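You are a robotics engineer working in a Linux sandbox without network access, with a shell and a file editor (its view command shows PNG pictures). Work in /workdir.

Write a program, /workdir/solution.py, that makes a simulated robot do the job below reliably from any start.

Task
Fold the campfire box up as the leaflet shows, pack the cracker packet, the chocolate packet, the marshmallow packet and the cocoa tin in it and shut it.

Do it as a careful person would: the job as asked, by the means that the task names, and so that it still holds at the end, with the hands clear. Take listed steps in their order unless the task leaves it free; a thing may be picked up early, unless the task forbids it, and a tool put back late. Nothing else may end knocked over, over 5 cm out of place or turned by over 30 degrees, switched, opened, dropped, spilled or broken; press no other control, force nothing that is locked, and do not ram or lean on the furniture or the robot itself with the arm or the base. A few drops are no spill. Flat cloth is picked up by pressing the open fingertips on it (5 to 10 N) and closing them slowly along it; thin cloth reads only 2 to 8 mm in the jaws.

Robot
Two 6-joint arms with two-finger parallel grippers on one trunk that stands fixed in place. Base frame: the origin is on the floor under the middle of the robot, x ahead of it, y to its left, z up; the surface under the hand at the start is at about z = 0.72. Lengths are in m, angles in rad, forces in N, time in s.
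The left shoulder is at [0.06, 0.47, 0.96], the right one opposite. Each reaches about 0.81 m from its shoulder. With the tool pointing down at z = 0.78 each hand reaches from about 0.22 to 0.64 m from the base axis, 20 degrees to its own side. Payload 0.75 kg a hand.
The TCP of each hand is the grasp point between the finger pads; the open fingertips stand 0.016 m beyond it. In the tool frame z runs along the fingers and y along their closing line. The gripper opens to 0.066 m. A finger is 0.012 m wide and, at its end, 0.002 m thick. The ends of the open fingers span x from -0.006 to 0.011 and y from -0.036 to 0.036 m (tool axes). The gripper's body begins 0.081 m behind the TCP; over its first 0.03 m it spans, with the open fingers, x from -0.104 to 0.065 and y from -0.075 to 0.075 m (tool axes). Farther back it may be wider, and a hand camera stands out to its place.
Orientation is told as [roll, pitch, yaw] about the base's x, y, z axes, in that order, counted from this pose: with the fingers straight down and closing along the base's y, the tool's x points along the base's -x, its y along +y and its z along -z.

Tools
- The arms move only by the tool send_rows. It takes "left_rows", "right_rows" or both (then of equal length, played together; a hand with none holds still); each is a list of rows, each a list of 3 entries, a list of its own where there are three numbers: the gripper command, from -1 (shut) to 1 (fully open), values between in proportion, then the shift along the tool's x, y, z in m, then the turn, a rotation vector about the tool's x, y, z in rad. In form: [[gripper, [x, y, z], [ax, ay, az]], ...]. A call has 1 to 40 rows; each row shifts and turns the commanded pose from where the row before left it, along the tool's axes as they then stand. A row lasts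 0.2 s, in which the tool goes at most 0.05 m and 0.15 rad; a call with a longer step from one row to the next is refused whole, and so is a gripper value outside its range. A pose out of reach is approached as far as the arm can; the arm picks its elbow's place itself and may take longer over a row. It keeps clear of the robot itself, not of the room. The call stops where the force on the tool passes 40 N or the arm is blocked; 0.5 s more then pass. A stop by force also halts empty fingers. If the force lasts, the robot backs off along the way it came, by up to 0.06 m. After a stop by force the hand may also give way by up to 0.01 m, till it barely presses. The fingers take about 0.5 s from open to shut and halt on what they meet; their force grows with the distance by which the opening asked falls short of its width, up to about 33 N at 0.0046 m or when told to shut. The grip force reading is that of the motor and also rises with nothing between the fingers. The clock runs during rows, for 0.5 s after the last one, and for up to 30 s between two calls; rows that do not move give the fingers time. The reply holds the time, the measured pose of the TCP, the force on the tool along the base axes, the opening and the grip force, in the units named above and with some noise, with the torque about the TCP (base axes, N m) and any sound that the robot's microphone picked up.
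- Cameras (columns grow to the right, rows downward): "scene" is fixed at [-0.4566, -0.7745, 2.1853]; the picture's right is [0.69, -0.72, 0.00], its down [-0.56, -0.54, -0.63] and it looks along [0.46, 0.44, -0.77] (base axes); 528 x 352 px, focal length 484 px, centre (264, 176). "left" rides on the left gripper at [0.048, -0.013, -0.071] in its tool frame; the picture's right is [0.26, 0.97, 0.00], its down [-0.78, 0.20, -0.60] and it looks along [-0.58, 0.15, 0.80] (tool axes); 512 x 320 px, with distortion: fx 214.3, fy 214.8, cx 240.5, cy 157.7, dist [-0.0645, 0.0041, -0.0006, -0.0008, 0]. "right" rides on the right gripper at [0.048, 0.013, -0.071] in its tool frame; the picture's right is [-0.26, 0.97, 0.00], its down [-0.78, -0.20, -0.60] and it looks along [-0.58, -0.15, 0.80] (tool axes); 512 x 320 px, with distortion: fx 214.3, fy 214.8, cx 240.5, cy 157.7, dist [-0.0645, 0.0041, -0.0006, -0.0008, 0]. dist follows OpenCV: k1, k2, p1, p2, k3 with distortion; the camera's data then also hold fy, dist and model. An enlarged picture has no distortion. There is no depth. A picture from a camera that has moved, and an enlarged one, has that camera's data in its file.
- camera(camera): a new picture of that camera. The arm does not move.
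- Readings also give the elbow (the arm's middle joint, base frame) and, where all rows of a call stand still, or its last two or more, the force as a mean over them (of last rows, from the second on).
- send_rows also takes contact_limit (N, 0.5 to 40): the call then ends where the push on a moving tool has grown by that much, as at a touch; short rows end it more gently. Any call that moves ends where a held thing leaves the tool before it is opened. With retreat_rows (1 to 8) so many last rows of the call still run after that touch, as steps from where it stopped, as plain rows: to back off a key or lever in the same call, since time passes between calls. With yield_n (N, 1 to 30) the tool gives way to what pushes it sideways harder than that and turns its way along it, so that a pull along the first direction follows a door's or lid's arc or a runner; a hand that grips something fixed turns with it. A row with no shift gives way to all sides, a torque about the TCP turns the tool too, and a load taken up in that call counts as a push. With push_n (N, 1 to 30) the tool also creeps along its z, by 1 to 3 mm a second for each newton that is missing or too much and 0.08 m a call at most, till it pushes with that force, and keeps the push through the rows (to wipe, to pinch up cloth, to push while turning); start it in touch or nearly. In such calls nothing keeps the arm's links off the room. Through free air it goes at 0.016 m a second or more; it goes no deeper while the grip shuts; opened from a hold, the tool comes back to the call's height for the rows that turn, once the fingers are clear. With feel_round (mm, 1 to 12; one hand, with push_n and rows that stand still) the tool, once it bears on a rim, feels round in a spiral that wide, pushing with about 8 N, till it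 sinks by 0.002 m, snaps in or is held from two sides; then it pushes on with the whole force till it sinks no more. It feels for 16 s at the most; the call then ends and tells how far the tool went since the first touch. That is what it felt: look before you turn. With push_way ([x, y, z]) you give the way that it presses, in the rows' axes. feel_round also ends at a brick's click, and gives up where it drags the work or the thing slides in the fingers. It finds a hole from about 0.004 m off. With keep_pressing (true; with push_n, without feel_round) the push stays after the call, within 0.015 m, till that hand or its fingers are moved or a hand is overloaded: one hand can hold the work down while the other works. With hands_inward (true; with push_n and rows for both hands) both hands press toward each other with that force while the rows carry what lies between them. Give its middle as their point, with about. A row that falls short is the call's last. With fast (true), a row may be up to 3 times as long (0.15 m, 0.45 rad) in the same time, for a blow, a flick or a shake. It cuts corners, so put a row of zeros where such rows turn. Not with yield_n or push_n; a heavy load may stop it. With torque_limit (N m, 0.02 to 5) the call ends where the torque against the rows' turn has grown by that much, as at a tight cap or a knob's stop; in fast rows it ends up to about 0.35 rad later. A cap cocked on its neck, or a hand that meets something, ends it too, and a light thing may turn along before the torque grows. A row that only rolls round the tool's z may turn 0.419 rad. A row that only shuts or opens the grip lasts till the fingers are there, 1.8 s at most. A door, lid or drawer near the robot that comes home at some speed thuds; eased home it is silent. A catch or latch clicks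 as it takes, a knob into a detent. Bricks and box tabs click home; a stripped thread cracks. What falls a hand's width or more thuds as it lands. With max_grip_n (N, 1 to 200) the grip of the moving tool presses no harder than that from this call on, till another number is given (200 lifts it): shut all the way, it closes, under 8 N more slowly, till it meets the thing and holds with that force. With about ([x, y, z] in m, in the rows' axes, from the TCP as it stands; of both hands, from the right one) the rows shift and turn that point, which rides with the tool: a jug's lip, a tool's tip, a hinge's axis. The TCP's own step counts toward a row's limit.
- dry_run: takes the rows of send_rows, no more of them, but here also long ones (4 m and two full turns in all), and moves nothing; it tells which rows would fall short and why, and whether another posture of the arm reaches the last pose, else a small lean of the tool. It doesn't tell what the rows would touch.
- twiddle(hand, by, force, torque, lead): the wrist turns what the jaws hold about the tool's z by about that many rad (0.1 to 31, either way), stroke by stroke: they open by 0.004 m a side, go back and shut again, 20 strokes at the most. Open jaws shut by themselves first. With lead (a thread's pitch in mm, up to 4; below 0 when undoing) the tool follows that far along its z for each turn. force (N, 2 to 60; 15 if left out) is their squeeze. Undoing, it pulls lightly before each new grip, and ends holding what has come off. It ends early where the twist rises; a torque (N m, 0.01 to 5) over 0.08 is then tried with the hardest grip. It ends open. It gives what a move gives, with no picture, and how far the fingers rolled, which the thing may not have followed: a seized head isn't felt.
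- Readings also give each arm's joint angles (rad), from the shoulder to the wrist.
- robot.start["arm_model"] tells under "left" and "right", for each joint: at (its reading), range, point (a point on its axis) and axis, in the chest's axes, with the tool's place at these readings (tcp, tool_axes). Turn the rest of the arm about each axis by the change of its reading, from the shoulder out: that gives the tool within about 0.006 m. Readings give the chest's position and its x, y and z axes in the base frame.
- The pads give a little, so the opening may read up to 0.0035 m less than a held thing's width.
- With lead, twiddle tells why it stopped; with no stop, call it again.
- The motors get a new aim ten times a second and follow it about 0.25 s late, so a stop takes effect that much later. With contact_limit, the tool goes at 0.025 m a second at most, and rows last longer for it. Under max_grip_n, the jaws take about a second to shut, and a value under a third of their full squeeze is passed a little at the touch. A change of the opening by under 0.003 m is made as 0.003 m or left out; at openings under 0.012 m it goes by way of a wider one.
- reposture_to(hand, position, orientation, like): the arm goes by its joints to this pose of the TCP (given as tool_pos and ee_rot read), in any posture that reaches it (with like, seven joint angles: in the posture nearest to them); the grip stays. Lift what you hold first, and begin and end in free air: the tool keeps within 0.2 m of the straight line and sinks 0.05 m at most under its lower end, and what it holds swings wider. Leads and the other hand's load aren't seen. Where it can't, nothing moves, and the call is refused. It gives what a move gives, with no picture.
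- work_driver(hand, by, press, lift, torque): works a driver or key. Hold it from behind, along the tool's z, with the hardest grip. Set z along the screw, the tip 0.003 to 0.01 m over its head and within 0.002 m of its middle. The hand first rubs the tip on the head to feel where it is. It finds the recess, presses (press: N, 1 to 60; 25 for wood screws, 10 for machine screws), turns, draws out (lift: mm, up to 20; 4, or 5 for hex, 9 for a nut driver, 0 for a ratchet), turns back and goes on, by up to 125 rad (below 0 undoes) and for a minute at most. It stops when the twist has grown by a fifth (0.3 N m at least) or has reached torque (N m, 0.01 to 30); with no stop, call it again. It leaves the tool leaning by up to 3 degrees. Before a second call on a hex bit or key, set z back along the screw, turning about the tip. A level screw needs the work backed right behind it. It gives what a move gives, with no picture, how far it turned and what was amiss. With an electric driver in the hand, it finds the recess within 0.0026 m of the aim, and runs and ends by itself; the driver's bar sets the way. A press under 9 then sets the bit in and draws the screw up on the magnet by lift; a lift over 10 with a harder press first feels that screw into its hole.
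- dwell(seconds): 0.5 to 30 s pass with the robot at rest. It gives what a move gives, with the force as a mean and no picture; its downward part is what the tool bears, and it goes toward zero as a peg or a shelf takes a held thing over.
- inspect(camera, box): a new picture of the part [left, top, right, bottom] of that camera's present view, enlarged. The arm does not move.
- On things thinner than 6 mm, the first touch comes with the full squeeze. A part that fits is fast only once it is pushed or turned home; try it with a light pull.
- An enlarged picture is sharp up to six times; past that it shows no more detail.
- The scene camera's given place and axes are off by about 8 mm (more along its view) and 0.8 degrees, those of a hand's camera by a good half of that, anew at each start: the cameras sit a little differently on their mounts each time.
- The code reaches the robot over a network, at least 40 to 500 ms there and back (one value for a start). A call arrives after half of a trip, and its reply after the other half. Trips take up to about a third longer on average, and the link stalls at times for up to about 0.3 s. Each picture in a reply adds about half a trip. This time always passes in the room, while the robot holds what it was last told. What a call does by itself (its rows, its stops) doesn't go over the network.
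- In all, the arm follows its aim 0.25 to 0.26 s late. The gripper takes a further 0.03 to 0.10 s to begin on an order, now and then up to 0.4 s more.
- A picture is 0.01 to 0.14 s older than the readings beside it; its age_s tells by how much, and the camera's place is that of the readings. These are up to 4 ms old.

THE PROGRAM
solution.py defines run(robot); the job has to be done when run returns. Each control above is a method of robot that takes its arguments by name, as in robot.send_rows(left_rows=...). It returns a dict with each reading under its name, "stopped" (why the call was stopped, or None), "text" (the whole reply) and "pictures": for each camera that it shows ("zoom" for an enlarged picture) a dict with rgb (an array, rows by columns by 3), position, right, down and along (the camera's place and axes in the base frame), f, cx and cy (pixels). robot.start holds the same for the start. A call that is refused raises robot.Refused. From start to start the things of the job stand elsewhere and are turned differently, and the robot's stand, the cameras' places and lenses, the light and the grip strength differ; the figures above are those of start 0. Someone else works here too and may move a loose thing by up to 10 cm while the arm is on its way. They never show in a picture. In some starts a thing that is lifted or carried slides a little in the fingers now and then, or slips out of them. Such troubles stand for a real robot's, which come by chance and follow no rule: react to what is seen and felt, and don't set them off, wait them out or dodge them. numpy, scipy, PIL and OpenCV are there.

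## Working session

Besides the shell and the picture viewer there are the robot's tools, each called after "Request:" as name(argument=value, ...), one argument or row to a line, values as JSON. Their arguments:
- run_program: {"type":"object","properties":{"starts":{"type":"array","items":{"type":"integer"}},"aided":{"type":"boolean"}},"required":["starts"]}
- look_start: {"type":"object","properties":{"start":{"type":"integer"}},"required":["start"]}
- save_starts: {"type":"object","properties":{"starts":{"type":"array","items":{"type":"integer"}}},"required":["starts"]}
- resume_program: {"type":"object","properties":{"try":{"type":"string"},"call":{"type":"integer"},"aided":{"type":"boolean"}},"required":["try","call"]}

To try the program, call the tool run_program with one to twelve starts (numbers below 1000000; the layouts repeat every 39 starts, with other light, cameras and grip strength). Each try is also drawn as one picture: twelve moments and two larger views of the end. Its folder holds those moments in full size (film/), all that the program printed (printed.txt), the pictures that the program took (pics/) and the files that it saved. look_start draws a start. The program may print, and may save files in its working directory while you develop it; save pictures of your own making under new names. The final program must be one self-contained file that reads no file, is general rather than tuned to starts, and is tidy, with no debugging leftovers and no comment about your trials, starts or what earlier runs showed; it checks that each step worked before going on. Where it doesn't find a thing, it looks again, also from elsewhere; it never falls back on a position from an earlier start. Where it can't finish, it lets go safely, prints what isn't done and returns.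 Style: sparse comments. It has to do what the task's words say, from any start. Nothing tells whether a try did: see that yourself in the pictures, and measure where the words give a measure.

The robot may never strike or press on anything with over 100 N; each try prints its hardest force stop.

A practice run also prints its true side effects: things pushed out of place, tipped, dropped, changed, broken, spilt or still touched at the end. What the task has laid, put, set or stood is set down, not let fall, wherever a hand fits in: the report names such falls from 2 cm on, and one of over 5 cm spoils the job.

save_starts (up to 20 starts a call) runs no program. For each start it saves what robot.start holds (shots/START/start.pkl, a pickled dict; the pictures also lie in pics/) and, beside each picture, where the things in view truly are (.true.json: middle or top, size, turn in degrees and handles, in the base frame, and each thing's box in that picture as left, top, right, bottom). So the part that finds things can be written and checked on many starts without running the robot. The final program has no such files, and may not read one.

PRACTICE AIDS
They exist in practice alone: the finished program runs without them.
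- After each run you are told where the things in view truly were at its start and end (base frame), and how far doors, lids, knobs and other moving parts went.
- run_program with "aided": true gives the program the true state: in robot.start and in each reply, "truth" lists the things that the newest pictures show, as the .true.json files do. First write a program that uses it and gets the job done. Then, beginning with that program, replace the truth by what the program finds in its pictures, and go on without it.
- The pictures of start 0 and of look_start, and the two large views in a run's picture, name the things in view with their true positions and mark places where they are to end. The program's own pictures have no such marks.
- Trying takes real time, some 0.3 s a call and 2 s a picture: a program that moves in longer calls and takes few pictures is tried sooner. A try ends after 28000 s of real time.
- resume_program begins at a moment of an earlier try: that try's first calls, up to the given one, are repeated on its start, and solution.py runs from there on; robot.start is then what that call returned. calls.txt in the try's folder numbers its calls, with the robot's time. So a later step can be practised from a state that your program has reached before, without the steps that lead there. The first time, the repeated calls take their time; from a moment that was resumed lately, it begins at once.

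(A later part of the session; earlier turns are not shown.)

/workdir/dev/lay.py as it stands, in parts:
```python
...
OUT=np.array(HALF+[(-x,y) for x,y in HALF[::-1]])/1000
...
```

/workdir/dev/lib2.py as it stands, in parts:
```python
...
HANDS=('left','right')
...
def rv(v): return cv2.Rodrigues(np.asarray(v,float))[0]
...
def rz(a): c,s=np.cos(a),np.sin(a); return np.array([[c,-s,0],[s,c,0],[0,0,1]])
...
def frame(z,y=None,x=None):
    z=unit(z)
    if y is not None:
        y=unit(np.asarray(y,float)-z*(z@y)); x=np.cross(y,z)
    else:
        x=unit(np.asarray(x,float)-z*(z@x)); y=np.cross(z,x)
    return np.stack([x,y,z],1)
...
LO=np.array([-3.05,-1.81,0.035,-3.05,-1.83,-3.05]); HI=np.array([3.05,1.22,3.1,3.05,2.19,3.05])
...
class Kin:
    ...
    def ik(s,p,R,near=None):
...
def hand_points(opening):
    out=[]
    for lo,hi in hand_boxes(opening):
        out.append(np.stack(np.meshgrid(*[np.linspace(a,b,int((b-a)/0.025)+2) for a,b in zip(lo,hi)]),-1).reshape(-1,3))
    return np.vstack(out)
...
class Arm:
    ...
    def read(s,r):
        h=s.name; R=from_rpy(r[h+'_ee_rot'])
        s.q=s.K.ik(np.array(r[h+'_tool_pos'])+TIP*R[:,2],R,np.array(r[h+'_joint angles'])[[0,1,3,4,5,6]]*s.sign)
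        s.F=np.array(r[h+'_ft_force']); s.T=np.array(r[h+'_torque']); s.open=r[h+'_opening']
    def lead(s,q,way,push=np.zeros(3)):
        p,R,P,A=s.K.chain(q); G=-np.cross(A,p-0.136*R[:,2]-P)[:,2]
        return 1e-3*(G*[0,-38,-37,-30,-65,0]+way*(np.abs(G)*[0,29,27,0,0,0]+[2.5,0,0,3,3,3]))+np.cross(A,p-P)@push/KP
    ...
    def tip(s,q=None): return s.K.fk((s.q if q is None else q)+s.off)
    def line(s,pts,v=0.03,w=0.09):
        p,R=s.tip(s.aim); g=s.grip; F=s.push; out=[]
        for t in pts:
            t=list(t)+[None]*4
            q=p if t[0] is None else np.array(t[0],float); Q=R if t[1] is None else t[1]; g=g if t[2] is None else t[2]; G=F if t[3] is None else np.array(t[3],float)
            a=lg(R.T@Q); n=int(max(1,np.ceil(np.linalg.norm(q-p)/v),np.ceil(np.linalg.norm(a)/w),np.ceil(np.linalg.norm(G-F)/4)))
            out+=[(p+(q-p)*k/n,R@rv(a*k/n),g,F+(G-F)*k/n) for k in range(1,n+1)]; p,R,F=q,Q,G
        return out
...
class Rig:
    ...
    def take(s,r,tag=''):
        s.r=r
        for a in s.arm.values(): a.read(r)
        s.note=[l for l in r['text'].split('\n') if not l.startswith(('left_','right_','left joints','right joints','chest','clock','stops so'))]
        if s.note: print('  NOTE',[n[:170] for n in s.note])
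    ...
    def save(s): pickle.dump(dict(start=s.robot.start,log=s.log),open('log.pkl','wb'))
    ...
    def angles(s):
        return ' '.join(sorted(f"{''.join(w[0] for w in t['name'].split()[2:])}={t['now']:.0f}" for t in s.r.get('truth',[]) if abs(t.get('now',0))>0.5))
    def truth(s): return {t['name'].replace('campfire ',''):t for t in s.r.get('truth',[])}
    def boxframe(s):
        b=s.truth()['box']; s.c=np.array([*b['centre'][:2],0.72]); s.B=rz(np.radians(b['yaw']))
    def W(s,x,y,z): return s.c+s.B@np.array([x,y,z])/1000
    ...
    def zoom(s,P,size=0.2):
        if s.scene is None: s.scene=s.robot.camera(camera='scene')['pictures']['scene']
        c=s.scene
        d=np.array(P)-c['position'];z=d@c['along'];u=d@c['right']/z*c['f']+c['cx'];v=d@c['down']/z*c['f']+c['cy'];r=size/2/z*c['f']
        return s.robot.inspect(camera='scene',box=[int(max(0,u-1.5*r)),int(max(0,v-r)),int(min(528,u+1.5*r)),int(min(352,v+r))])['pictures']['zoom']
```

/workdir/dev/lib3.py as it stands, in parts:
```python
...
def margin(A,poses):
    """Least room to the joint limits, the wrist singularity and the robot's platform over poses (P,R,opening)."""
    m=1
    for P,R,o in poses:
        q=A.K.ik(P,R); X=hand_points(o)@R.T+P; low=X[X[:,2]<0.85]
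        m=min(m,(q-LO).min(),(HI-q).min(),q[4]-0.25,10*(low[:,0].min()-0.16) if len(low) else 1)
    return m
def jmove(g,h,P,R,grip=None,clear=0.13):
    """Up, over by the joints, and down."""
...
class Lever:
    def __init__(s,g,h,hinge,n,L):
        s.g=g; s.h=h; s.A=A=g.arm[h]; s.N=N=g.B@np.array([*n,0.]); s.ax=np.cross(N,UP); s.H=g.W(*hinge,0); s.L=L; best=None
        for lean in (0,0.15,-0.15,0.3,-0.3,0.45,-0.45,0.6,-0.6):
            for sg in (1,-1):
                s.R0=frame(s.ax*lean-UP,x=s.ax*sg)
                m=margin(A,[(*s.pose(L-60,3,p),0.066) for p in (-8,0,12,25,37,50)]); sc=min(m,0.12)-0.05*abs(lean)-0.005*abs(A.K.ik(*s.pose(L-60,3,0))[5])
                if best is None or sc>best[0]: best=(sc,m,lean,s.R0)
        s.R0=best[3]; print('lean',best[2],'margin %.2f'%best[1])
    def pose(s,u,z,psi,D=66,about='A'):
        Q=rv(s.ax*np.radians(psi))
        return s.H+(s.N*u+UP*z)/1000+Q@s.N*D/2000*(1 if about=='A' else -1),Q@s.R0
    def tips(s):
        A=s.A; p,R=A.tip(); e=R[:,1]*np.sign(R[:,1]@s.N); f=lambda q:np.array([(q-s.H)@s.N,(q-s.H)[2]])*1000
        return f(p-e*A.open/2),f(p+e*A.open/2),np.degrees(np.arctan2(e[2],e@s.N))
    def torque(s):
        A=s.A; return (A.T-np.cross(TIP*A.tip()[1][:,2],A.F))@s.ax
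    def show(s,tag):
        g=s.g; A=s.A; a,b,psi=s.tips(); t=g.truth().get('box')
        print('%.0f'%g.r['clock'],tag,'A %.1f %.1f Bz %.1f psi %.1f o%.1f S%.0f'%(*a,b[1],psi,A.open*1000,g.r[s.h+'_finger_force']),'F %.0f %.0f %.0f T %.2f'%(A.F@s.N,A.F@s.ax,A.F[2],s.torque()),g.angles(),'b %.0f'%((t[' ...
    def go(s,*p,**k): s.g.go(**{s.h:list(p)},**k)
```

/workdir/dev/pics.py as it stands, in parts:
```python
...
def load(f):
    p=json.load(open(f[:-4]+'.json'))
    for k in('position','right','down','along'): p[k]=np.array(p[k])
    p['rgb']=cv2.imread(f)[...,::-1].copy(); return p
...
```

```bash
cd /workdir; cat runs/028_start2/out.txt runs/028_start41/out.txt
```

```text
lean -0.45 margin 0.02
11 touch A -8.3 12.1 Bz 5.4 psi -5.8 o66.0 S0 F 12 20 30 T 0.96  b 0
13 press A -7.6 10.7 Bz 5.4 psi -4.7 o65.0 S0 F -7 -8 10 T 0.39  b 0
14 lev A -7.9 9.0 Bz 5.1 psi -3.4 o65.1 S0 F 1 0 25 T 0.48  b 0
15 lev A -7.9 7.4 Bz 5.2 psi -1.9 o65.1 S0 F 1 1 23 T 0.55  b 0
16 lev A -8.2 6.4 Bz 5.2 psi -1.1 o65.3 S0 F 1 1 25 T 0.49  b 0
17 lev A -8.2 5.8 Bz 5.3 psi -0.4 o65.5 S0 F 5 4 27 T -0.47  b -1
22 close A -3.9 5.8 Bz 5.1 psi -0.8 o56.3 S12 F 3 4 30 T -0.26  b 3
23 roll8 A -4.6 6.5 Bz 13.0 psi 6.7 o55.9 S11 F 11 6 27 T -1.07 ls=9 b 3
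26 roll22 A -0.4 7.2 Bz 23.7 psi 20.3 o47.7 S18 F 14 6 27 T -0.96 ls=20 b -0
28 roll35 A -3.1 8.0 Bz 33.5 psi 32.8 o47.1 S18 F 17 9 30 T -0.93 ls=33 b -2
29 roll48 A -5.1 8.4 Bz 41.5 psi 45.5 o46.5 S16 F 17 9 30 T -0.75 ls=45 b -4
33 back A -4.9 6.0 Bz 7.7 psi 1.5 o65.8 S0 F -6 -4 7 T -0.11 ls=16 b -5
36 shut A -1.2 6.4 Bz 7.9 psi 1.9 o46.4 S17 F -1 -1 13 T -0.23 ls=17 b -2
38 roll18 A -2.4 7.4 Bz 20.5 psi 16.7 o45.9 S18 F 14 11 28 T -0.87 ls=32 b -3
39 roll33 A -4.1 8.0 Bz 31.4 psi 30.8 o45.7 S18 F 15 11 31 T -0.90 ls=46 b -3
42 roll48 A -6.0 8.9 Bz 40.9 psi 46.1 o44.5 S16 F 15 11 31 T -0.77 ls=62 b -4
  NOTE ['stopped in row 2 (left hand): the force on the tool passed its limit at 40 N (the readings are from after the stop); the commanded pose is now the measured one']
ERR stopped
lean -0.45 margin 0.02
12 touch A -8.9 12.0 Bz 5.3 psi -5.8 o66.0 S0 F 11 19 28 T 1.02  b 0
14 press A -7.4 10.9 Bz 5.4 psi -4.9 o64.4 S0 F -9 -8 11 T 0.37  b 0
14 lev A -7.8 9.1 Bz 5.3 psi -3.4 o64.8 S0 F -0 -1 24 T 0.40  b 0
15 lev A -7.9 7.4 Bz 5.2 psi -2.0 o64.8 S0 F -1 -1 23 T 0.40  b 0
16 lev A -8.1 6.6 Bz 5.2 psi -1.2 o64.9 S0 F 2 1 22 T 0.50  b 0
17 lev A -8.5 5.9 Bz 5.4 psi -0.5 o65.5 S0 F 5 2 26 T -0.50  b 0
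22 close A -2.9 5.8 Bz 5.1 psi -0.7 o56.3 S12 F 5 6 29 T -0.93  b 4
24 roll8 A -3.3 6.2 Bz 12.9 psi 6.9 o55.8 S12 F 11 6 25 T -0.94 ls=9 b 4
26 roll22 A 12.7 7.7 Bz 7.7 psi 20.1 o0.0 S18 F 4 -2 15 T -0.21  b 7
27 roll35 A -1.2 7.6 Bz 7.6 psi 34.0 o0.0 S18 F 17 11 32 T -0.20  b -5
ERR left joint limit [-0.68  1.22  0.89 -0.75  1.5   1.02]
```

```bash
cd /workdir
cat dev/lay.py; python3 dev/lay.py; python3 - <<'E'
import json
print(open('/workdir/shots/2/pics/000_scene.true.json').read()[:1500])
E
```

```text
import pickle,json,glob,numpy as np,cv2,sys
sys.path.insert(0,'/workdir/dev')
HALF=[(0,-191),(86.5,-191),(89.5,-138),(93.5,-136),(95,-142.5),(130,-142.5),(140.3,-122.5),(141.7,-84),(141.7,84),(140.3,121.5),(130,141),(93,141),(93,146),(103,151),(112,161),(120,174),(129,189),(129,277),(87,293),(82.5,300),(70.5,341.5),(0,341.5)]
OUT=np.array(HALF+[(-x,y) for x,y in HALF[::-1]])/1000
def things(s):
    d={}
    for f in glob.glob(f'/workdir/shots/{s}/pics/*.true.json'):
        t=json.load(open(f))
        for x in (t if isinstance(t,list) else t['things']): d[x['name']]=x
    return d
if __name__=='__main__':
    S=200; im=np.full((7*150,6*250,3),255,np.uint8)
    for s in range(39):
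        d=things(s); ox,oy=250*(s%6),150*(s//6)
        px=lambda P:np.int32(np.c_[ox+125-P[:,1]*S,oy+148-(P[:,0]-0.08)*S])
        cv2.rectangle(im,(ox,oy),(ox+250,oy+150),(200,200,200))
        for x in (0.17,0.37,0.6): cv2.polylines(im,[px(np.array([[x,-.6],[x,.6]]))],False,(220,220,220))
        cv2.polylines(im,[px(np.array([[.1,0],[.8,0]]))],False,(220,220,220))
        for n,c in (('campfire box',(60,120,170)),('cracker packet',(0,190,220)),('chocolate packet',(0,0,200)),('marshmallow packet',(120,120,120)),('cocoa tin',(0,130,0))):
            if n not in d: continue
            t=d[n]; a=np.radians(t['yaw']); R=np.array([[np.cos(a),-np.sin(a)],[np.sin(a),np.cos(a)]])
            P=OUT if n[1]=='a' and n[0]=='c' else np.array([[1,1],[1,-1],[-1,-1],[-1,1]])*t['size'][:2]/2
            cv2.polylines(im,[px(P@R.T+t['centre'][:2])],True,c,1)
        b=d['campfire box']; cv2.putText(im,f"{s}: {b['centre'][0]:.2f} {b['centre'][1]:.2f} {b['yaw']:.0f}",(ox+3,oy+146),0,0.4,(0,0,0))
    cv2.imwrite('/tmp/m.png',im)
{"time_s": 0.0, "things": [{"name": "campfire box", "centre": [0.41, -0.009, 0.721], "size": [0.183, 0.173, 0.003], "yaw": -7.0, "tilt": 0, "foot_top_z": [0.72, 0.723], "box": [216, 176, 299, 232]}, {"name": "cracker packet", "centre": [0.58, -0.298, 0.734], "size": [0.105, 0.054, 0.028], "yaw": 128.0, "tilt": 0, "foot_top_z": [0.72, 0.748], "box": [348, 236, 402, 277]}, {"name": "campfire box inside", "top": [0.411, -0.008, 0.723], "size": [0.156, 0.136], "yaw": -7.0}, {"name": "chocolate packet", "centre": [0.45, -0.364, 0.729], "size": [0.09, 0.04, 0.018], "yaw": -122.0, "tilt": 0, "foot_top_z": [0.72, 0.738], "box": [332, 279, 353, 324]}, {"name": "marshmallow packet", "centre": [0.596, 0.399, 0.734], "size": [0.058, 0.052, 0.028], "yaw": -98.0, "tilt": 0, "foot_top_z":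 [0.72, 0.748]}, {"name": "cocoa tin", "centre": [0.402, 0.413, 0.734], "size": [0.045, 0.045, 0.028], "yaw": 51.0, "tilt": 0, "foot_top_z": [0.72, 0.748], "box": [203, 122, 212, 132]}, {"name": "campfire box lid flap", "centre": [0.448, 0.309, 0.721], "handles": [[0.449, 0.322, 0.721]], "moves": "turns", "axis": [0.99, -0.12, 0.0], "pivot": [0.445, 0.288, 0.721], "now": 0.0, "shut_open": [90.0, 0.0], "box": [205, 135, 236, 147]}, {"name": "campfire box lid", "centre": [0.436, 0.207, 0.721], "moves": "turns", "axis": [0.99, -0.12, 0.0], "pivot": [0.426, 0.126, 0.721], "now": 0.0, "shut_open": [90.0, 0.0], "box": [203, 140, 271, 177]}, {"name": "campfire box left lid wing", "centre": [0.331, 0.223, 0.721], "
```

View /tmp/m.png

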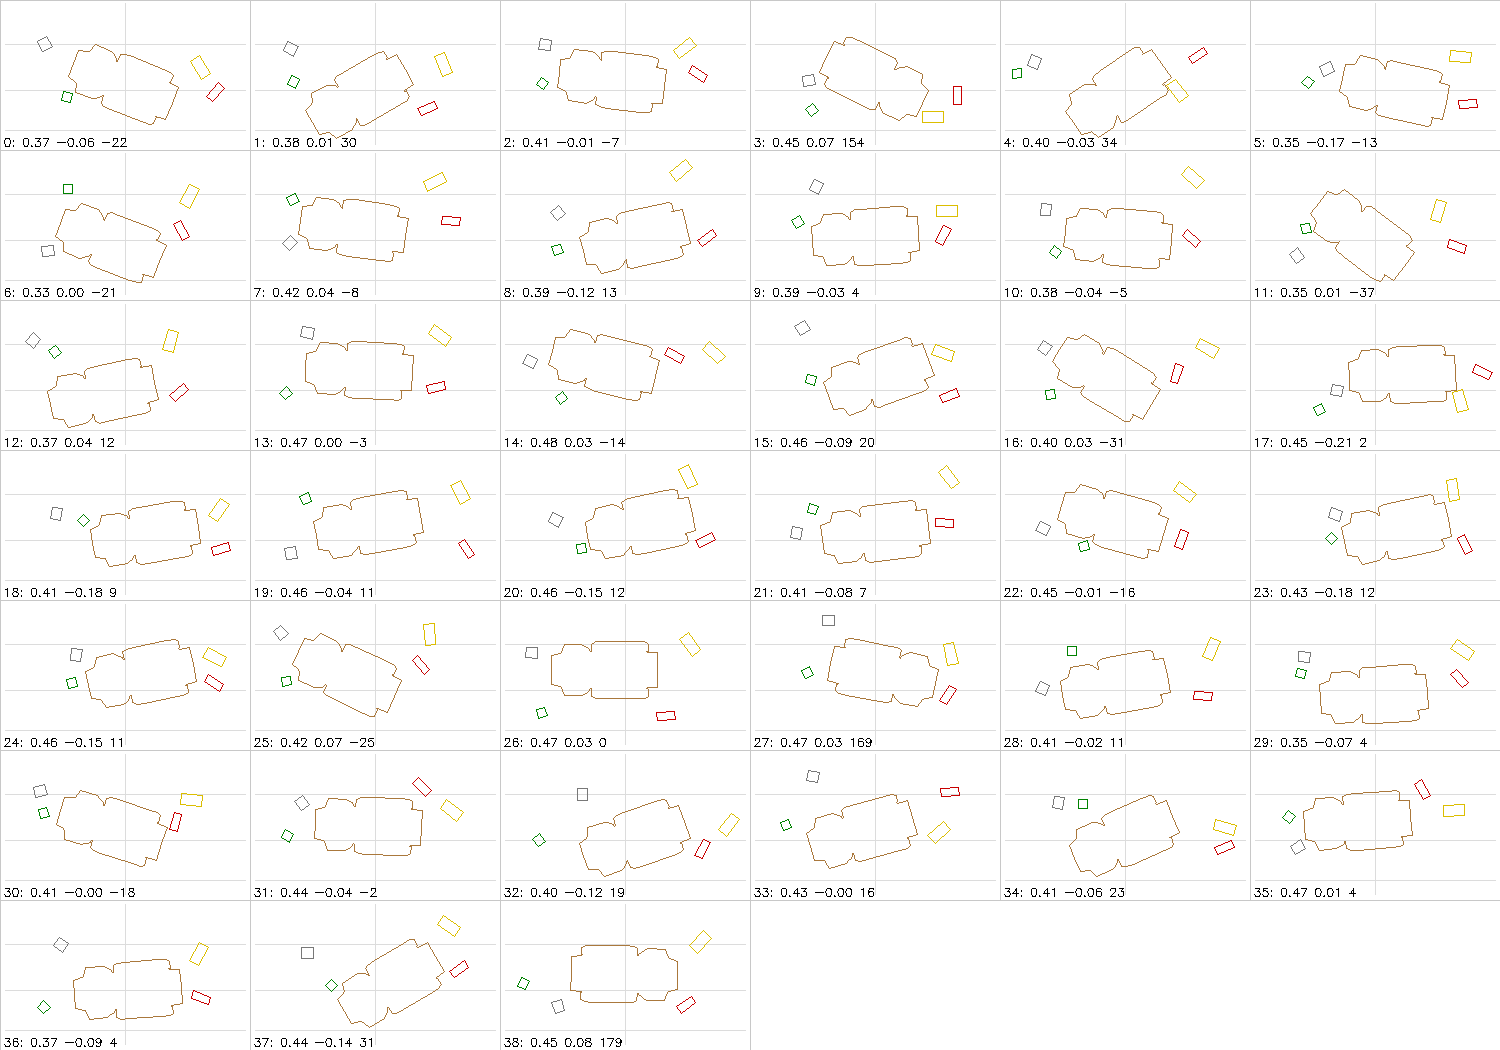

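```bash
cd /workdir; cat > solution.py <<'E'
import sys,os; sys.path.insert(0,'/workdir/dev')
from lib3 import *
def run(robot):
    try: job(robot)
    except RuntimeError as e: print('ERR',e)
def angle(g,name,V):
    if name not in g.truth(): g.zoom(V.H,0.5); g.take(g.robot.dwell(seconds=0.5))
    return g.truth()[name]['now'] if name in g.truth() else None
def fold(g,h,name,hinge,n,L,tops,hold=0):
    g.boxframe(); V=Lever(g,h,hinge,n,L); go,pose,show,tips,A=V.go,V.pose,V.show,V.tips,V.A
    ua=L-61
    jmove(g,h,*pose(ua,30,-5),1); g.robot.camera(camera=h)
    go(pose(ua,15,-5),pose(ua,8,-5),v=0.004); show('touch'); zb=tips()[1][1]
    ub=ua+66; psi=-4
    go((*pose(ub,zb,psi,about='B'),None,-UP*24)); show('press')
    while V.torque()>-0.25 and psi<8:
        psi+=0.9
        go(pose(ub,zb,psi,about='B'))
    show('lev')
    za=zb-66*np.sin(np.radians(psi))
    go((None,None,-1),opt=dict(max_grip_n=12)); show('close')
    ua=tips()[0][0]
    def roll(ps,F,X=0,opt={}):
        for p in ps:
            go((*pose(ua,za,p,A.open*1000),None,-UP*F-V.N*X),w=0.06,opt=opt); show(f' roll{p}')
    def release(p0):
        if hold: g.take(g.robot.dwell(seconds=hold))
        D=A.open*1000; p=max(p0-15,2)
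        go((*pose(ua,za,p0,D),None,-UP*12),pose(ua,za,p,D),*[(*pose(ua,za,p,d),d/33-1,-UP*8) for d in np.linspace(D,66,int((66-D)/5)+2)[1:]],pose(ua,za,2),(*pose(ua,za+12,2),None,[0,0,0]),w=0.1)
        r=angle(g,name,V); print('REST',r); return r
    if A.open*1000<L-6: go((None,None,1,[0,0,0])); return
    roll([9],24,3); roll((22,35,48),21,3,dict(max_grip_n=18)); r=release(48)
    for top in tops:
        if r is None or r<4: break
        g.boxframe(); V.H=g.W(*hinge,0)
        s=min(59-L*np.cos(np.radians(r)),22 if r<70 else 12); D=min(66,s+L*np.cos(np.radians(r))+9); ua=-s
        go((*pose(ua,za+12,2,D),D/33-1),(*pose(ua,za,2,D),None),(None,None,None,-UP*22),(*pose(ua,za,2,D-8),-1),v=0.005); show(f'shut s={s:.0f}')
        for p in list(range(14,top-4,12))+[top]:
            D=A.open*1000; roll([p],20,3)
        r=release(top)
    g.zoom(V.H,0.3); g.robot.camera(camera=h)
    p,R=A.tip(); go((p+UP*0.07,R)); show('away')
def job(robot):
    var=int(os.getcwd().split('start')[-1])//39
    g=Rig(robot); home=lambda k:jmove(g,k,np.array([0.36,0.33 if k=='left' else -0.33,0.9]),frame([0,0,-1],x=[-1,0,0]))
    g.boxframe(); home('right'); hold=[0,10][var%2]
    fold(g,'left','box left side',(-91.5,30),(-1,0),50,[46,15,25,35],hold)
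    for t in (5,30): g.take(robot.dwell(seconds=t)); print(g.angles())
    fold(g,'left','box right lid wing',(87,232),(1,0),42,[46,25],hold)
    fold(g,'left','box lid flap',(0,299.5),(0,1),42,[46,25],hold)
    home('left')
    fold(g,'right','box right side',(91.5,-40),(1,0),50,[46,25],hold)
    g.save()
E
```

```text
(no output)
```

Request:
run_program(
  starts=[10,49],
  aided=true,
)

```text
start 10: the program ran to its end; ended at 25 s after 9 calls; force stops 0; side effects: campfire is still touched; picture: runs/029_start10/film.png
truly, at the start (base frame, m): campfire box middle [0.377, -0.041, 0.721], turned -5.0 degrees; cracker packet middle [0.684, -0.338, 0.734], turned 48.0 degrees; campfire box inside top [0.378, -0.039, 0.723], turned -5.0 degrees; chocolate packet middle [0.376, -0.333, 0.729], turned 48.0 degrees; marshmallow packet middle [0.522, 0.396, 0.734], turned 176.0 degrees; cocoa tin middle [0.31, 0.348, 0.734], turned -38.0 degrees; campfire box inner wall middle [0.362, -0.208, 0.721], turned to -0.0 degrees (shut 90.0, open 0.0); campfire box wall top middle [0.364, -0.18, 0.721], turned to -0.0 degrees (shut 90.0, open 0.0); campfire box front wall middle [0.367, -0.152, 0.721], turned to -0.0 degrees (shut 90.0, open 0.0); campfire box right front ear middle [0.483, -0.164, 0.721], turned to -0.0 degrees (shut 90.0, open 0.0); campfire box left lid wing middle [0.292, 0.19, 0.721], turned to 0.0 degrees (shut 90.0, open 0.0); campfire box left back ear middle [0.272, 0.081, 0.721], turned to 0.0 degrees (shut 90.0, open 0.0); campfire box back wall middle [0.388, 0.07, 0.721], turned to -0.0 degrees (shut 90.0, open 0.0); campfire box lid middle [0.398, 0.176, 0.721], turned to 0.0 degrees (shut 90.0, open 0.0);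 campfire box right side middle [0.494, -0.052, 0.721], turned to 0.0 degrees (shut 90.0, open 0.0); campfire box left side middle [0.261, -0.03, 0.721], turned to 0.0 degrees (shut 90.0, open 0.0)
truly, at the end (base frame, m): campfire box middle [0.373, -0.043, 0.721], turned -6.0 degrees; cracker packet middle [0.684, -0.338, 0.734], turned 48.0 degrees; chocolate packet middle [0.376, -0.333, 0.729], turned 48.0 degrees; marshmallow packet middle [0.522, 0.396, 0.734], turned 176.0 degrees; cocoa tin middle [0.31, 0.348, 0.734], turned -38.0 degrees; campfire box left side middle [0.257, -0.031, 0.722], turned to 0.0 degrees (shut 90.0, open 0.0); campfire box left back ear middle [0.269, 0.08, 0.722], turned to 0.1 degrees (shut 90.0, open 0.0); campfire box back wall middle [0.385, 0.068, 0.722], turned to 0.0 degrees (shut 90.0, open 0.0); campfire box left front ear middle [0.246, -0.143, 0.722], turned to 0.0 degrees (shut 90.0, open 0.0); campfire box front wall middle [0.362, -0.154, 0.722], turned to 0.1 degrees (shut 90.0, open 0.0); campfire box left lid wing middle [0.29, 0.188, 0.722], turned to 0.0 degrees (shut 90.0, open 0.0); campfire box lid middle [0.395, 0.174, 0.722], turned to -0.1 degrees (shut 90.0, open 0.0); campfire box right side middle [0.489, -0.054, 0.722], turned to 0.0 degrees (shut 90.0, open 0.0); campfire box wall top middle [0.359, -0.182, 0.722], turned to -0.0 degrees (shut 90.0, open 0.0); campfire box right back ear middle [0.5, 0.056, 0.722], turned to 0.0 degrees (shut 90.0, open 0.0); campfire box inner wall middle [0.357, -0.21, 0.722], turned to -0.0 degrees (shut 90.0, open 0.0)
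truly, parts that move: campfire box inner wall turns from 90 (shut) to 0 (open) degrees: -0 at the start, -0 to -0 on the way, -0 at the end; campfire box wall top turns from 90 (shut) to 0 (open) degrees: -0 at the start, -0 to -0 on the way, -0 at the end; campfire box front wall turns from 90 (shut) to 0 (open) degrees: -0 at the start, -0 to 0.1 on the way, 0.1 at the end; campfire box right front ear turns from 90 (shut) to 0 (open) degrees: -0 at the start, -0 to -0 on the way, -0 at the end; campfire box left lid wing turns from 90 (shut) to 0 (open) degrees: 0 at the start, 0 to 0 on the way, 0 at the end; campfire box left back ear turns from 90 (shut) to 0 (open) degrees: 0 at the start, 0 to 0.1 on the way, 0.1 at the end; campfire box back wall turns from 90 (shut) to 0 (open) degrees: -0 at the start, -0 to -0 on the way, 0 at the end; campfire box lid turns from 90 (shut) to 0 (open) degrees: 0 at the start, -0.1 to 0 on the way, -0.1 at the end

start 49: the program ran to its end; ended at 25 s after 9 calls; force stops 0; side effects: campfire is still touched; picture: runs/029_start49/film.png
truly, at the start (base frame, m): campfire box middle [0.377, -0.041, 0.721], turned -5.0 degrees; cracker packet middle [0.684, -0.338, 0.734], turned 48.0 degrees; campfire box inside top [0.378, -0.039, 0.723], turned -5.0 degrees; chocolate packet middle [0.376, -0.333, 0.729], turned 48.0 degrees; marshmallow packet middle [0.522, 0.396, 0.734], turned 176.0 degrees; cocoa tin middle [0.31, 0.348, 0.734], turned -38.0 degrees; campfire box lid middle [0.398, 0.176, 0.721], turned to 0.0 degrees (shut 90.0, open 0.0); campfire box back wall middle [0.388, 0.07, 0.721], turned to -0.0 degrees (shut 90.0, open 0.0); campfire box left lid wing middle [0.292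, 0.19, 0.721], turned to 0.0 degrees (shut 90.0, open 0.0); campfire box lid flap middle [0.408, 0.278, 0.721], turned to 0.0 degrees (shut 90.0, open 0.0); campfire box right lid wing middle [0.504, 0.17, 0.721], turned to 0.0 degrees (shut 90.0, open 0.0); campfire box left back ear middle [0.272, 0.081, 0.721], turned to 0.0 degrees (shut 90.0, open 0.0); campfire box right back ear middle [0.504, 0.059, 0.721], turned to 0.0 degrees (shut 90.0, open 0.0); campfire box front wall middle [0.367, -0.152, 0.721], turned to -0.0 degrees (shut 90.0, open 0.0); campfire box wall top middle [0.364, -0.18, 0.721], turned to -0.0 degrees (shut 90.0, open 0.0); campfire box inner wall middle [0.362, -0.208, 0.721], turned to -0.0 degrees (shut 90.0, open 0.0)
truly, at the end (base frame, m): campfire box middle [0.373, -0.043, 0.721], turned -6.0 degrees; cracker packet middle [0.684, -0.338, 0.734], turned 48.0 degrees; chocolate packet middle [0.376, -0.333, 0.729], turned 48.0 degrees; marshmallow packet middle [0.522, 0.396, 0.734], turned 176.0 degrees; cocoa tin middle [0.31, 0.348, 0.734], turned -38.0 degrees; campfire box left side middle [0.257, -0.032, 0.722], turned to 0.1 degrees (shut 90.0, open 0.0); campfire box left back ear middle [0.268, 0.079, 0.722], turned to 0.0 degrees (shut 90.0, open 0.0); campfire box back wall middle [0.384, 0.068, 0.722], turned to 0.1 degrees (shut 90.0, open 0.0); campfire box left front ear middle [0.246, -0.144, 0.722], turned to 0.0 degrees (shut 90.0, open 0.0); campfire box front wall middle [0.362, -0.155, 0.722], turned to 0.1 degrees (shut 90.0, open 0.0); campfire box left lid wing middle [0.289, 0.188, 0.722], turned to 0.0 degrees (shut 90.0, open 0.0); campfire box lid middle [0.395, 0.174, 0.722], turned to -0.1 degrees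 (shut 90.0, open 0.0); campfire box right side middle [0.489, -0.055, 0.722], turned to 0.0 degrees (shut 90.0, open 0.0); campfire box wall top middle [0.36, -0.183, 0.722], turned to -0.0 degrees (shut 90.0, open 0.0); campfire box right back ear middle [0.5, 0.056, 0.722], turned to 0.0 degrees (shut 90.0, open 0.0); campfire box inner wall middle [0.357, -0.211, 0.722], turned to -0.0 degrees (shut 90.0, open 0.0)
truly, parts that move: campfire box lid turns from 90 (shut) to 0 (open) degrees: 0 at the start, -0.1 to 0 on the way, -0.1 at the end; campfire box back wall turns from 90 (shut) to 0 (open) degrees: -0 at the start, -0 to 0.1 on the way, 0.1 at the end; campfire box left lid wing turns from 90 (shut) to 0 (open) degrees: 0 at the start, 0 to 0 on the way, 0 at the end; campfire box lid flap turns from 90 (shut) to 0 (open) degrees: 0 at the start, 0 to 0 on the way, 0 at the end; campfire box right lid wing turns from 90 (shut) to 0 (open) degrees: 0 at the start, 0 to 0 on the way, 0 at the end; campfire box left back ear turns from 90 (shut) to 0 (open) degrees: 0 at the start, 0 to 0 on the way, 0 at the end; campfire box right back ear turns from 90 (shut) to 0 (open) degrees: 0 at the start, 0 to 0 on the way, 0 at the end; campfire box front wall turns from 90 (shut) to 0 (open) degrees: -0 at the start, -0 to 0.1 on the way, 0.1 at the end
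```

```bash
cd /workdir; cat runs/029_start10/out.txt; grep -v roll runs/029_start49/out.txt
```

```text
lean -0.3 margin 0.02
11 touch A -6.9 6.0 Bz 0.9 psi -4.4 o66.0 S0 F 5 7 6 T 0.27  b 0
13 press A -7.0 5.5 Bz 1.0 psi -3.9 o65.8 S0 F 2 1 23 T -0.86  b 0
13 lev A -7.0 5.5 Bz 1.0 psi -3.9 o65.8 S0 F 2 1 23 T -0.86  b 0
19 close A -5.6 5.5 Bz 1.2 psi -4.3 o58.2 S10 F 2 2 22 T -0.69  b 0
21  roll9 A -3.1 3.9 Bz 8.2 psi 8.1 o30.8 S0 F -1 -3 16 T -0.20  b 3
23  roll22 A 4.2 1.6 Bz 1.6 psi 21.3 o0.0 S6 F 7 6 17 T -0.20  b 10
25  roll35 A -3.7 0.4 Bz 0.4 psi 34.2 o0.0 S6 F 12 10 27 T -0.23  b 4
ERR left joint limit [-0.8   1.31  0.7  -0.7   1.58  0.85]
lean -0.3 margin 0.02
12 touch A -9.1 6.2 Bz 0.8 psi -4.7 o66.0 S0 F 5 8 6 T 0.12  b 0
14 press A -9.1 5.4 Bz 0.9 psi -3.9 o66.0 S0 F 4 7 25 T -1.01  b 0
14 lev A -9.1 5.4 Bz 0.9 psi -3.9 o66.0 S0 F 4 7 25 T -1.01  b 0
20 close A -8.8 5.5 Bz 1.1 psi -4.1 o60.6 S10 F 3 5 28 T -0.87  b 0
ERR left joint limit [-0.8   1.32  0.67 -0.7   1.59  0.85]
```

```bash
cd /workdir; cat dev/pics.py; cat > /tmp/edge.py <<'E'
import sys; sys.path.insert(0,'/workdir/dev')
import pickle,numpy as np,cv2
from lay import things,OUT
tiles=[]
for s in range(39):
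    c=pickle.load(open(f'/workdir/shots/{s}/start.pkl','rb'))['pictures']['scene']
    X,Y=np.meshgrid(np.linspace(0.85,0.05,160),np.linspace(0.7,-0.7,280),indexing='ij')
    d=np.stack([X,Y,0*X+0.72],-1)-c['position']; z=d@np.array(c['along'])
    u=d@np.array(c['right'])/z*c['f']+c['cx']; v=d@np.array(c['down'])/z*c['f']+c['cy']
    im=cv2.remap(np.ascontiguousarray(c['rgb'][...,::-1]),u.astype('f4'),v.astype('f4'),1)
    for x in (0.2,0.3): cv2.line(im,(0,int((0.85-x)*200)),(280,int((0.85-x)*200)),(255,255,255) if x==0.2 else (0,255,0),1)
    cv2.putText(im,str(s),(3,14),0,0.5,(0,255,255),1); tiles.append(im)
tiles+=[0*im]*3
cv2.imwrite('/tmp/m.png',np.vstack([np.hstack(tiles[i:i+6]) for i in range(0,42,6)]))
E
python3 /tmp/edge.py
```

```text
import json,glob,os,numpy as np,cv2
def rundir(n):
    if '_' in str(n): return '/workdir/runs/%03d_start%s'%(int(n.split('_')[0]),n.split('_')[1])
    runs=sorted(glob.glob('/workdir/runs/*'),key=lambda p:int(os.path.basename(p).split('_')[0]))
    return runs[-1] if n=='-' else [r for r in runs if int(os.path.basename(r).split('_')[0])==int(n)][0]
def load(f):
    p=json.load(open(f[:-4]+'.json'))
    for k in('position','right','down','along'): p[k]=np.array(p[k])
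    p['rgb']=cv2.imread(f)[...,::-1].copy(); return p
def proj(p,P):
    P=np.asarray(P)-p['position']; d=P@p['along']; x=P@p['right']/d; y=P@p['down']/d
    if 'dist' in p:
        k1,k2,p1,p2,k3=p['dist']; r=x*x+y*y; s=1+k1*r+k2*r*r
        x,y=x*s+2*p1*x*y+p2*(r+2*x*x),y*s+p1*(r+2*y*y)+2*p2*x*y
    return np.stack([x*p['f']+p['cx'],y*p.get('fy',p['f'])+p['cy']],-1)
def plane(p,o,a,b,ra,rb,res):
    A,B=np.meshgrid(np.arange(*ra,res),np.arange(*rb,res))
    uv=proj(p,o+A[...,None]*a+B[...,None]*b).astype('f4')
    return cv2.remap(p['rgb'],uv[...,0],uv[...,1],cv2.INTER_LINEAR)
def grid(im,ra,rb,res,step=0.01,lab=2):
    ov=im.copy()
    for k in range(int(np.ceil(ra[0]/step)),int(ra[1]/step)+1):
        c=int(round((k*step-ra[0])/res)); cv2.line(ov,(c,0),(c,im.shape[0]),(255,255,255),1)
        if k%lab==0: cv2.putText(im,'%d'%round(k*step*1000),(c-8,10),0,0.35,(255,255,0)); cv2.putText(ov,'%d'%round(k*step*1000),(c-8,10),0,0.35,(255,255,0))
    for k in range(int(np.ceil(rb[0]/step)),int(rb[1]/step)+1):
        c=int(round((k*step-rb[0])/res)); cv2.line(ov,(0,c),(im.shape[1],c),(255,255,255),1)
        if k%lab==0: cv2.putText(im,'%d'%round(k*step*1000),(0,c+4),0,0.35,(255,255,0)); cv2.putText(ov,'%d'%round(k*step*1000),(0,c+4),0,0.35,(255,255,0))
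    return cv2.addWeighted(im,0.8,ov,0.2,0)
```

View /tmp/m.png

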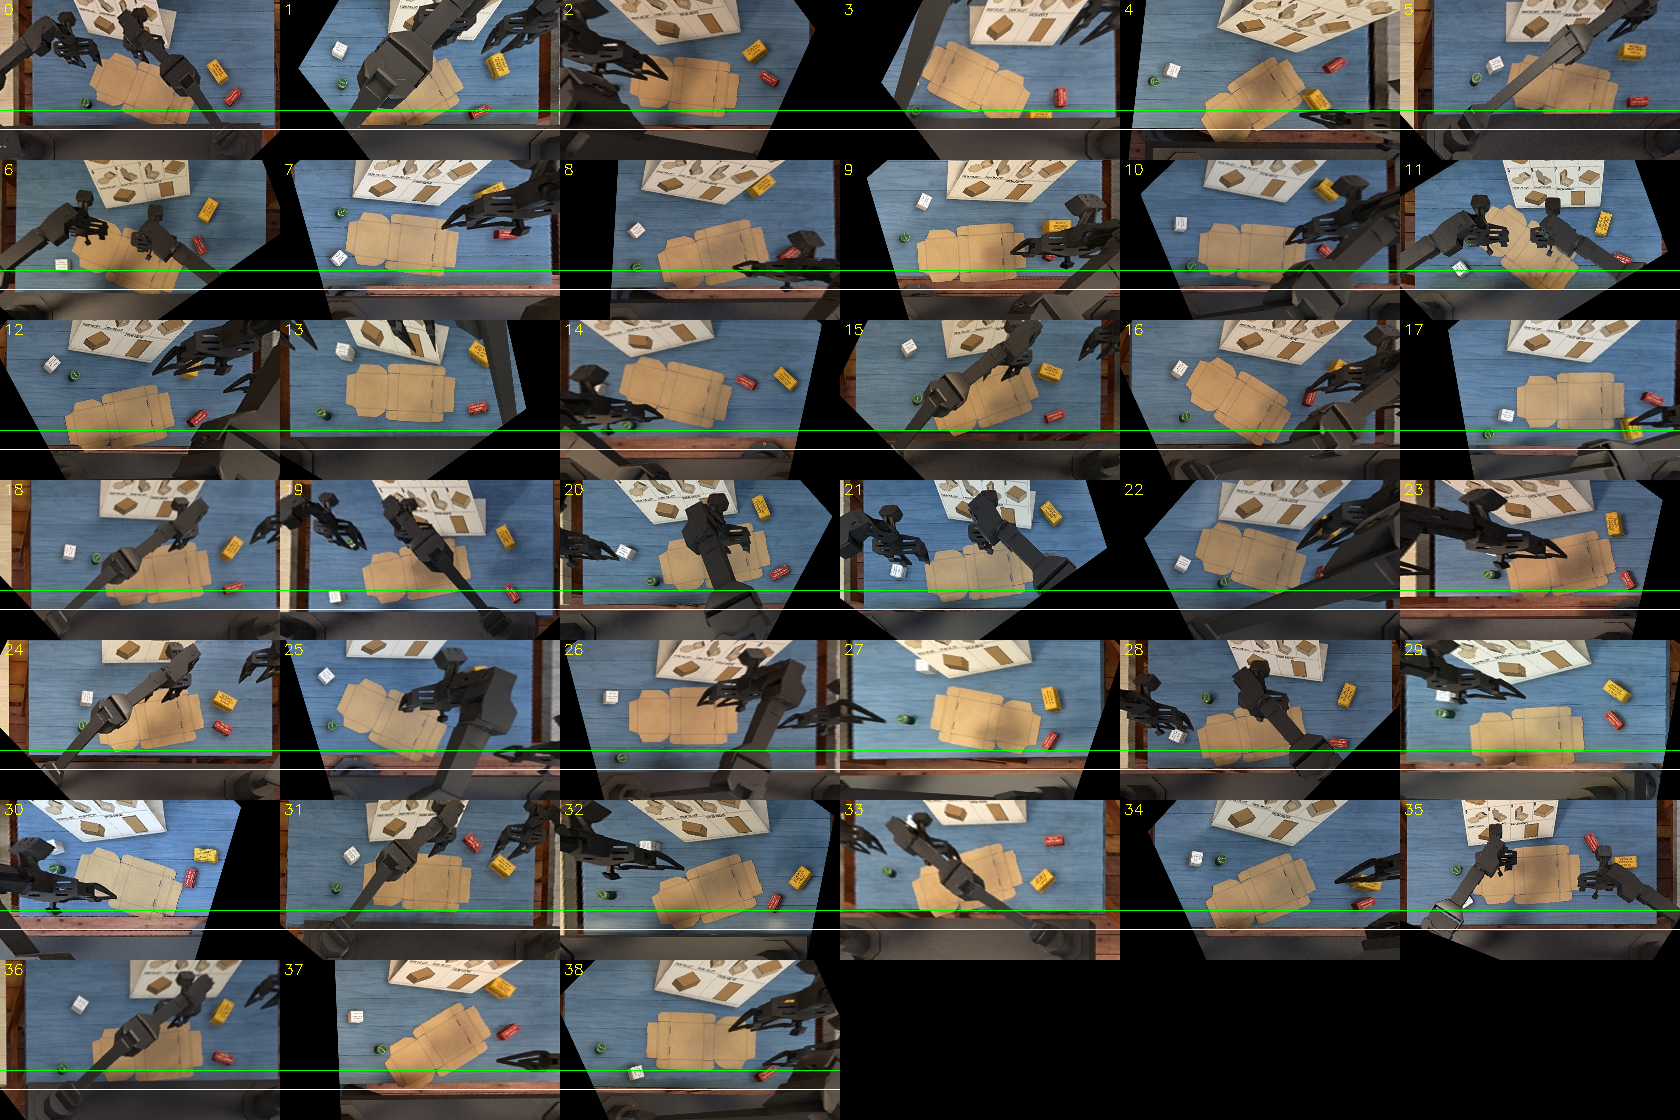

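```bash
cd /workdir; cat > /tmp/reach.py <<'E'
import sys; sys.path.insert(0,'/workdir/dev')
from lib2 import *
st=pickle.load(open('/workdir/shots/10/start.pkl','rb'))
arms={h:Arm(h,st) for h in HANDS}; HP=hand_points(0.066)
def marg(A,poses):
    m=np.ones(4)
    for P,R in poses:
        q=A.K.ik(P,R); qc=q+A.lead(q,np.ones(6),np.array([0,0,-24.])); X=HP@R.T+P; low=X[X[:,2]<0.85]
        m=np.minimum(m,[1.22-qc[1],min((q-LO).min(),(HI-q).min()),q[4]-0.25,10*(low[:,0].min()-0.16)])
    return m
def best(c,yaw,hinge,n,L,hands,along,top=45):
    B=rz(np.radians(yaw)); N=B@[*n,0]; ax=np.cross(N,UP); out=[]
    for h in hands:
      for t in along:
        H=np.array([*c,0.72])+B@[*hinge,0]/1000+ax*t/1000
        for lean in (0,.2,-.2,.4,-.4,.55,-.55):
            for sg in (1,-1):
                R0=frame(ax*lean-UP,x=ax*sg); ps=[]
                for p in (-9,10,28,top):
                    Q=rv(ax*np.radians(p)); ps.append((H+(N*(L-61)+UP*3)/1000+Q@N*0.033,Q@R0))
                m=marg(arms[h],ps); out.append((min(m.min(),0.1)-0.05*abs(lean),h[0],t,lean,sg,m.round(2)))
    return max(out,key=lambda o:o[0])
if __name__=='__main__':
  A=arms['left']; q=np.array([-0.8,1.1,0.7,-.7,1.58,.85]); print(A.lead(q,np.ones(6),np.array([0,0,-24.])),A.lead(q,np.ones(6)))
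  for xc in (0.37,0.39,0.41):
    for yc in (-0.08,-0.03,0.02):
      for yaw in (-12,0,12):
        r=[best((xc,yc),yaw,*a) for a in (((-91.5,0),(-1,0),50,HANDS,(-55,55)),((91.5,0),(1,0),50,HANDS,(-55,55)),((-87,232),(-1,0),42,['left'],(0,)),((87,232),(1,0),42,['left'],(0,)),((0,299.5),(0,1),42,['left'],(0,)),((0,-143),(0,-1),48,['right'],(0,)))]
        print(xc,yc,yaw,' | '.join('%s %.2f %+.2f'%(o[1],o[5].min(),o[3]) for o in r))
E
python3 /tmp/reach.py
```

```text
[ 0.0025      0.02768028  0.01744326  0.0736696  -0.01598115  0.003     ] [ 0.0025     -0.00514789 -0.00277591  0.00150002  0.00421248  0.003     ]
0.37 -0.08 -12 r 0.11 +0.20 | r 0.24 +0.00 | l 0.18 +0.00 | l 0.07 +0.55 | l 0.21 +0.00 | r 0.13 +0.00
0.37 -0.08 0 r 0.03 +0.00 | r 0.12 +0.00 | l 0.16 +0.00 | l 0.20 +0.00 | l 0.25 +0.00 | r 0.24 +0.00
0.37 -0.08 12 r 0.15 +0.00 | r 0.06 -0.55 | l -0.19 +0.55 | l 0.13 +0.00 | l 0.27 -0.20 | r 0.29 +0.00
0.37 -0.03 -12 l 0.09 -0.20 | r 0.12 +0.00 | l 0.12 +0.00 | l 0.08 +0.00 | l 0.31 +0.00 | r 0.17 +0.00
0.37 -0.03 0 r 0.03 +0.00 | r 0.09 -0.20 | l 0.14 +0.00 | l 0.16 +0.00 | l 0.21 +0.00 | r 0.17 +0.00
0.37 -0.03 12 r 0.15 +0.00 | l 0.08 +0.20 | l -0.19 +0.55 | l 0.21 +0.00 | l 0.16 -0.20 | r 0.17 +0.00
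0.37 0.02 -12 l 0.13 +0.00 | r 0.11 -0.20 | l 0.25 +0.20 | l 0.13 -0.20 | l 0.39 +0.00 | r 0.12 -0.40
0.37 0.02 0 l 0.03 +0.00 | l 0.06 +0.20 | l 0.16 +0.20 | l 0.30 -0.20 | l 0.19 +0.00 | r 0.10 -0.20
0.37 0.02 12 r 0.11 +0.20 | l 0.21 +0.20 | l -0.19 +0.55 | l 0.17 +0.00 | l 0.28 -0.20 | r 0.13 -0.20
0.39 -0.08 -12 r 0.12 +0.00 | r 0.17 +0.00 | l 0.12 +0.00 | l -0.02 +0.55 | l 0.16 +0.00 | r 0.17 +0.00
0.39 -0.08 0 r 0.18 +0.00 | r 0.04 +0.00 | l 0.26 +0.00 | l 0.12 +0.00 | l 0.24 +0.00 | r 0.26 +0.00
0.39 -0.08 12 r 0.21 +0.00 | r 0.06 -0.55 | l 0.01 +0.55 | l 0.33 +0.00 | l 0.12 +0.00 | r 0.26 +0.00
0.39 -0.03 -12 r 0.12 +0.00 | r 0.18 -0.20 | l 0.14 +0.00 | l 0.08 +0.55 | l 0.27 +0.00 | r 0.13 +0.00
0.39 -0.03 0 r 0.16 +0.00 | r 0.00 -0.20 | l 0.15 +0.00 | l 0.17 +0.00 | l 0.26 +0.00 | r 0.13 +0.00
0.39 -0.03 12 r 0.11 +0.00 | l 0.07 +0.40 | l 0.01 +0.55 | l 0.13 +0.00 | l 0.18 -0.20 | r 0.13 +0.00
0.39 0.02 -12 l 0.09 -0.20 | r 0.05 -0.40 | l 0.26 +0.20 | l 0.14 +0.55 | l 0.36 +0.00 | r 0.12 -0.55
0.39 0.02 0 l 0.14 +0.00 | l -0.04 +0.20 | l 0.32 +0.20 | l 0.25 -0.20 | l 0.24 +0.00 | r 0.06 -0.20
0.39 0.02 12 l 0.12 +0.00 | l 0.15 +0.20 | l 0.01 +0.55 | l 0.17 +0.00 | l 0.32 -0.20 | r 0.08 -0.20
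0.41 -0.08 -12 r 0.27 +0.00 | r 0.10 +0.00 | l 0.10 -0.20 | l -0.19 +0.55 | l 0.11 +0.00 | r 0.21 +0.00
0.41 -0.08 0 r 0.23 +0.00 | r 0.06 -0.20 | l 0.23 +0.00 | l 0.06 +0.00 | l 0.20 +0.00 | r 0.22 +0.00
0.41 -0.08 12 r 0.18 +0.00 | l -0.03 +0.55 | l 0.12 +0.20 | l 0.28 +0.00 | l 0.16 +0.00 | r 0.22 +0.00
0.41 -0.03 -12 r 0.17 +0.00 | r 0.10 -0.20 | l 0.17 +0.00 | l -0.02 +0.55 | l 0.23 +0.00 | r 0.08 +0.00
0.41 -0.03 0 r 0.11 +0.00 | r -0.05 -0.40 | l 0.17 +0.00 | l 0.18 +0.00 | l 0.30 +0.00 | r 0.11 -0.20
0.41 -0.03 12 l 0.14 -0.20 | l 0.05 +0.40 | l 0.12 +0.20 | l 0.27 +0.00 | l 0.12 +0.00 | r 0.20 -0.20
0.41 0.02 -12 l 0.11 -0.20 | r 0.07 -0.40 | l 0.21 +0.20 | l 0.07 +0.40 | l 0.32 +0.00 | r 0.08 -0.55
0.41 0.02 0 l 0.15 -0.20 | l -0.03 +0.40 | l 0.32 +0.20 | l 0.09 +0.00 | l 0.28 +0.00 | r 0.06 -0.55
0.41 0.02 12 l 0.14 +0.00 | l 0.08 +0.20 | l 0.12 +0.20 | l 0.11 +0.00 | l 0.09 +0.00 | r 0.04 -0.20
```

```bash
cd /workdir; python3 - <<'E'
s=open('solution.py').read()
s=s.replace("""    jmove(g,h,*pose(ua,30,-5),1); g.robot.camera(camera=h)
    go(pose(ua,15,-5),pose(ua,8,-5),v=0.004); show('touch'); zb=tips()[1][1]
    ub=ua+66; psi=-4
    go((*pose(ub,zb,psi,about='B'),None,-UP*24)); show('press')
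    while V.torque()>-0.25 and psi<8:
        psi+=0.9
        go(pose(ub,zb,psi,about='B'))
    show('lev')
""","""    ub=ua+66; psi=-9
    jmove(g,h,*pose(ub,25,psi,about='B'),1); g.robot.camera(camera=h)
    go(pose(ub,10,psi,about='B'),pose(ub,-1,psi,about='B'),v=0.004); show('touch'); zb=tips()[1][1]
    go((*pose(ub,zb,psi,about='B'),None,-UP*24)); T=[V.torque()]
    while T[-1]>max(-0.5,max(T)-0.6) and psi<8:
        psi+=0.7
        go(pose(ub,zb,psi,about='B')); T.append(V.torque())
    show('lev'); print(np.round(T,1))
""")
s=s.replace("roll([9],24,3); roll((22,35,48),21,3,dict(max_grip_n=18)); r=release(48)","""roll([9],24,3)
    for p in (22,35,45):
        if A.open*1000<L-12: print('lost'); go((None,None,1,[0,0,0])); return
        roll([p],21,3,dict(max_grip_n=18))
    r=release(45)""")
s=s.replace("[46,","[44,").replace("(-91.5,30)","(-91.5,50)")
open('solution.py','w').write(s)
s=open('dev/lib3.py').read()
s=s.replace("(-8,0,12,25,37,50)","(-9,0,12,25,37,46)").replace("q=A.K.ik(P,R); X=","q=A.K.ik(P,R); q[1]+=0.04; X=")
open('dev/lib3.py','w').write(s)
E
```

```text
(no output)
```

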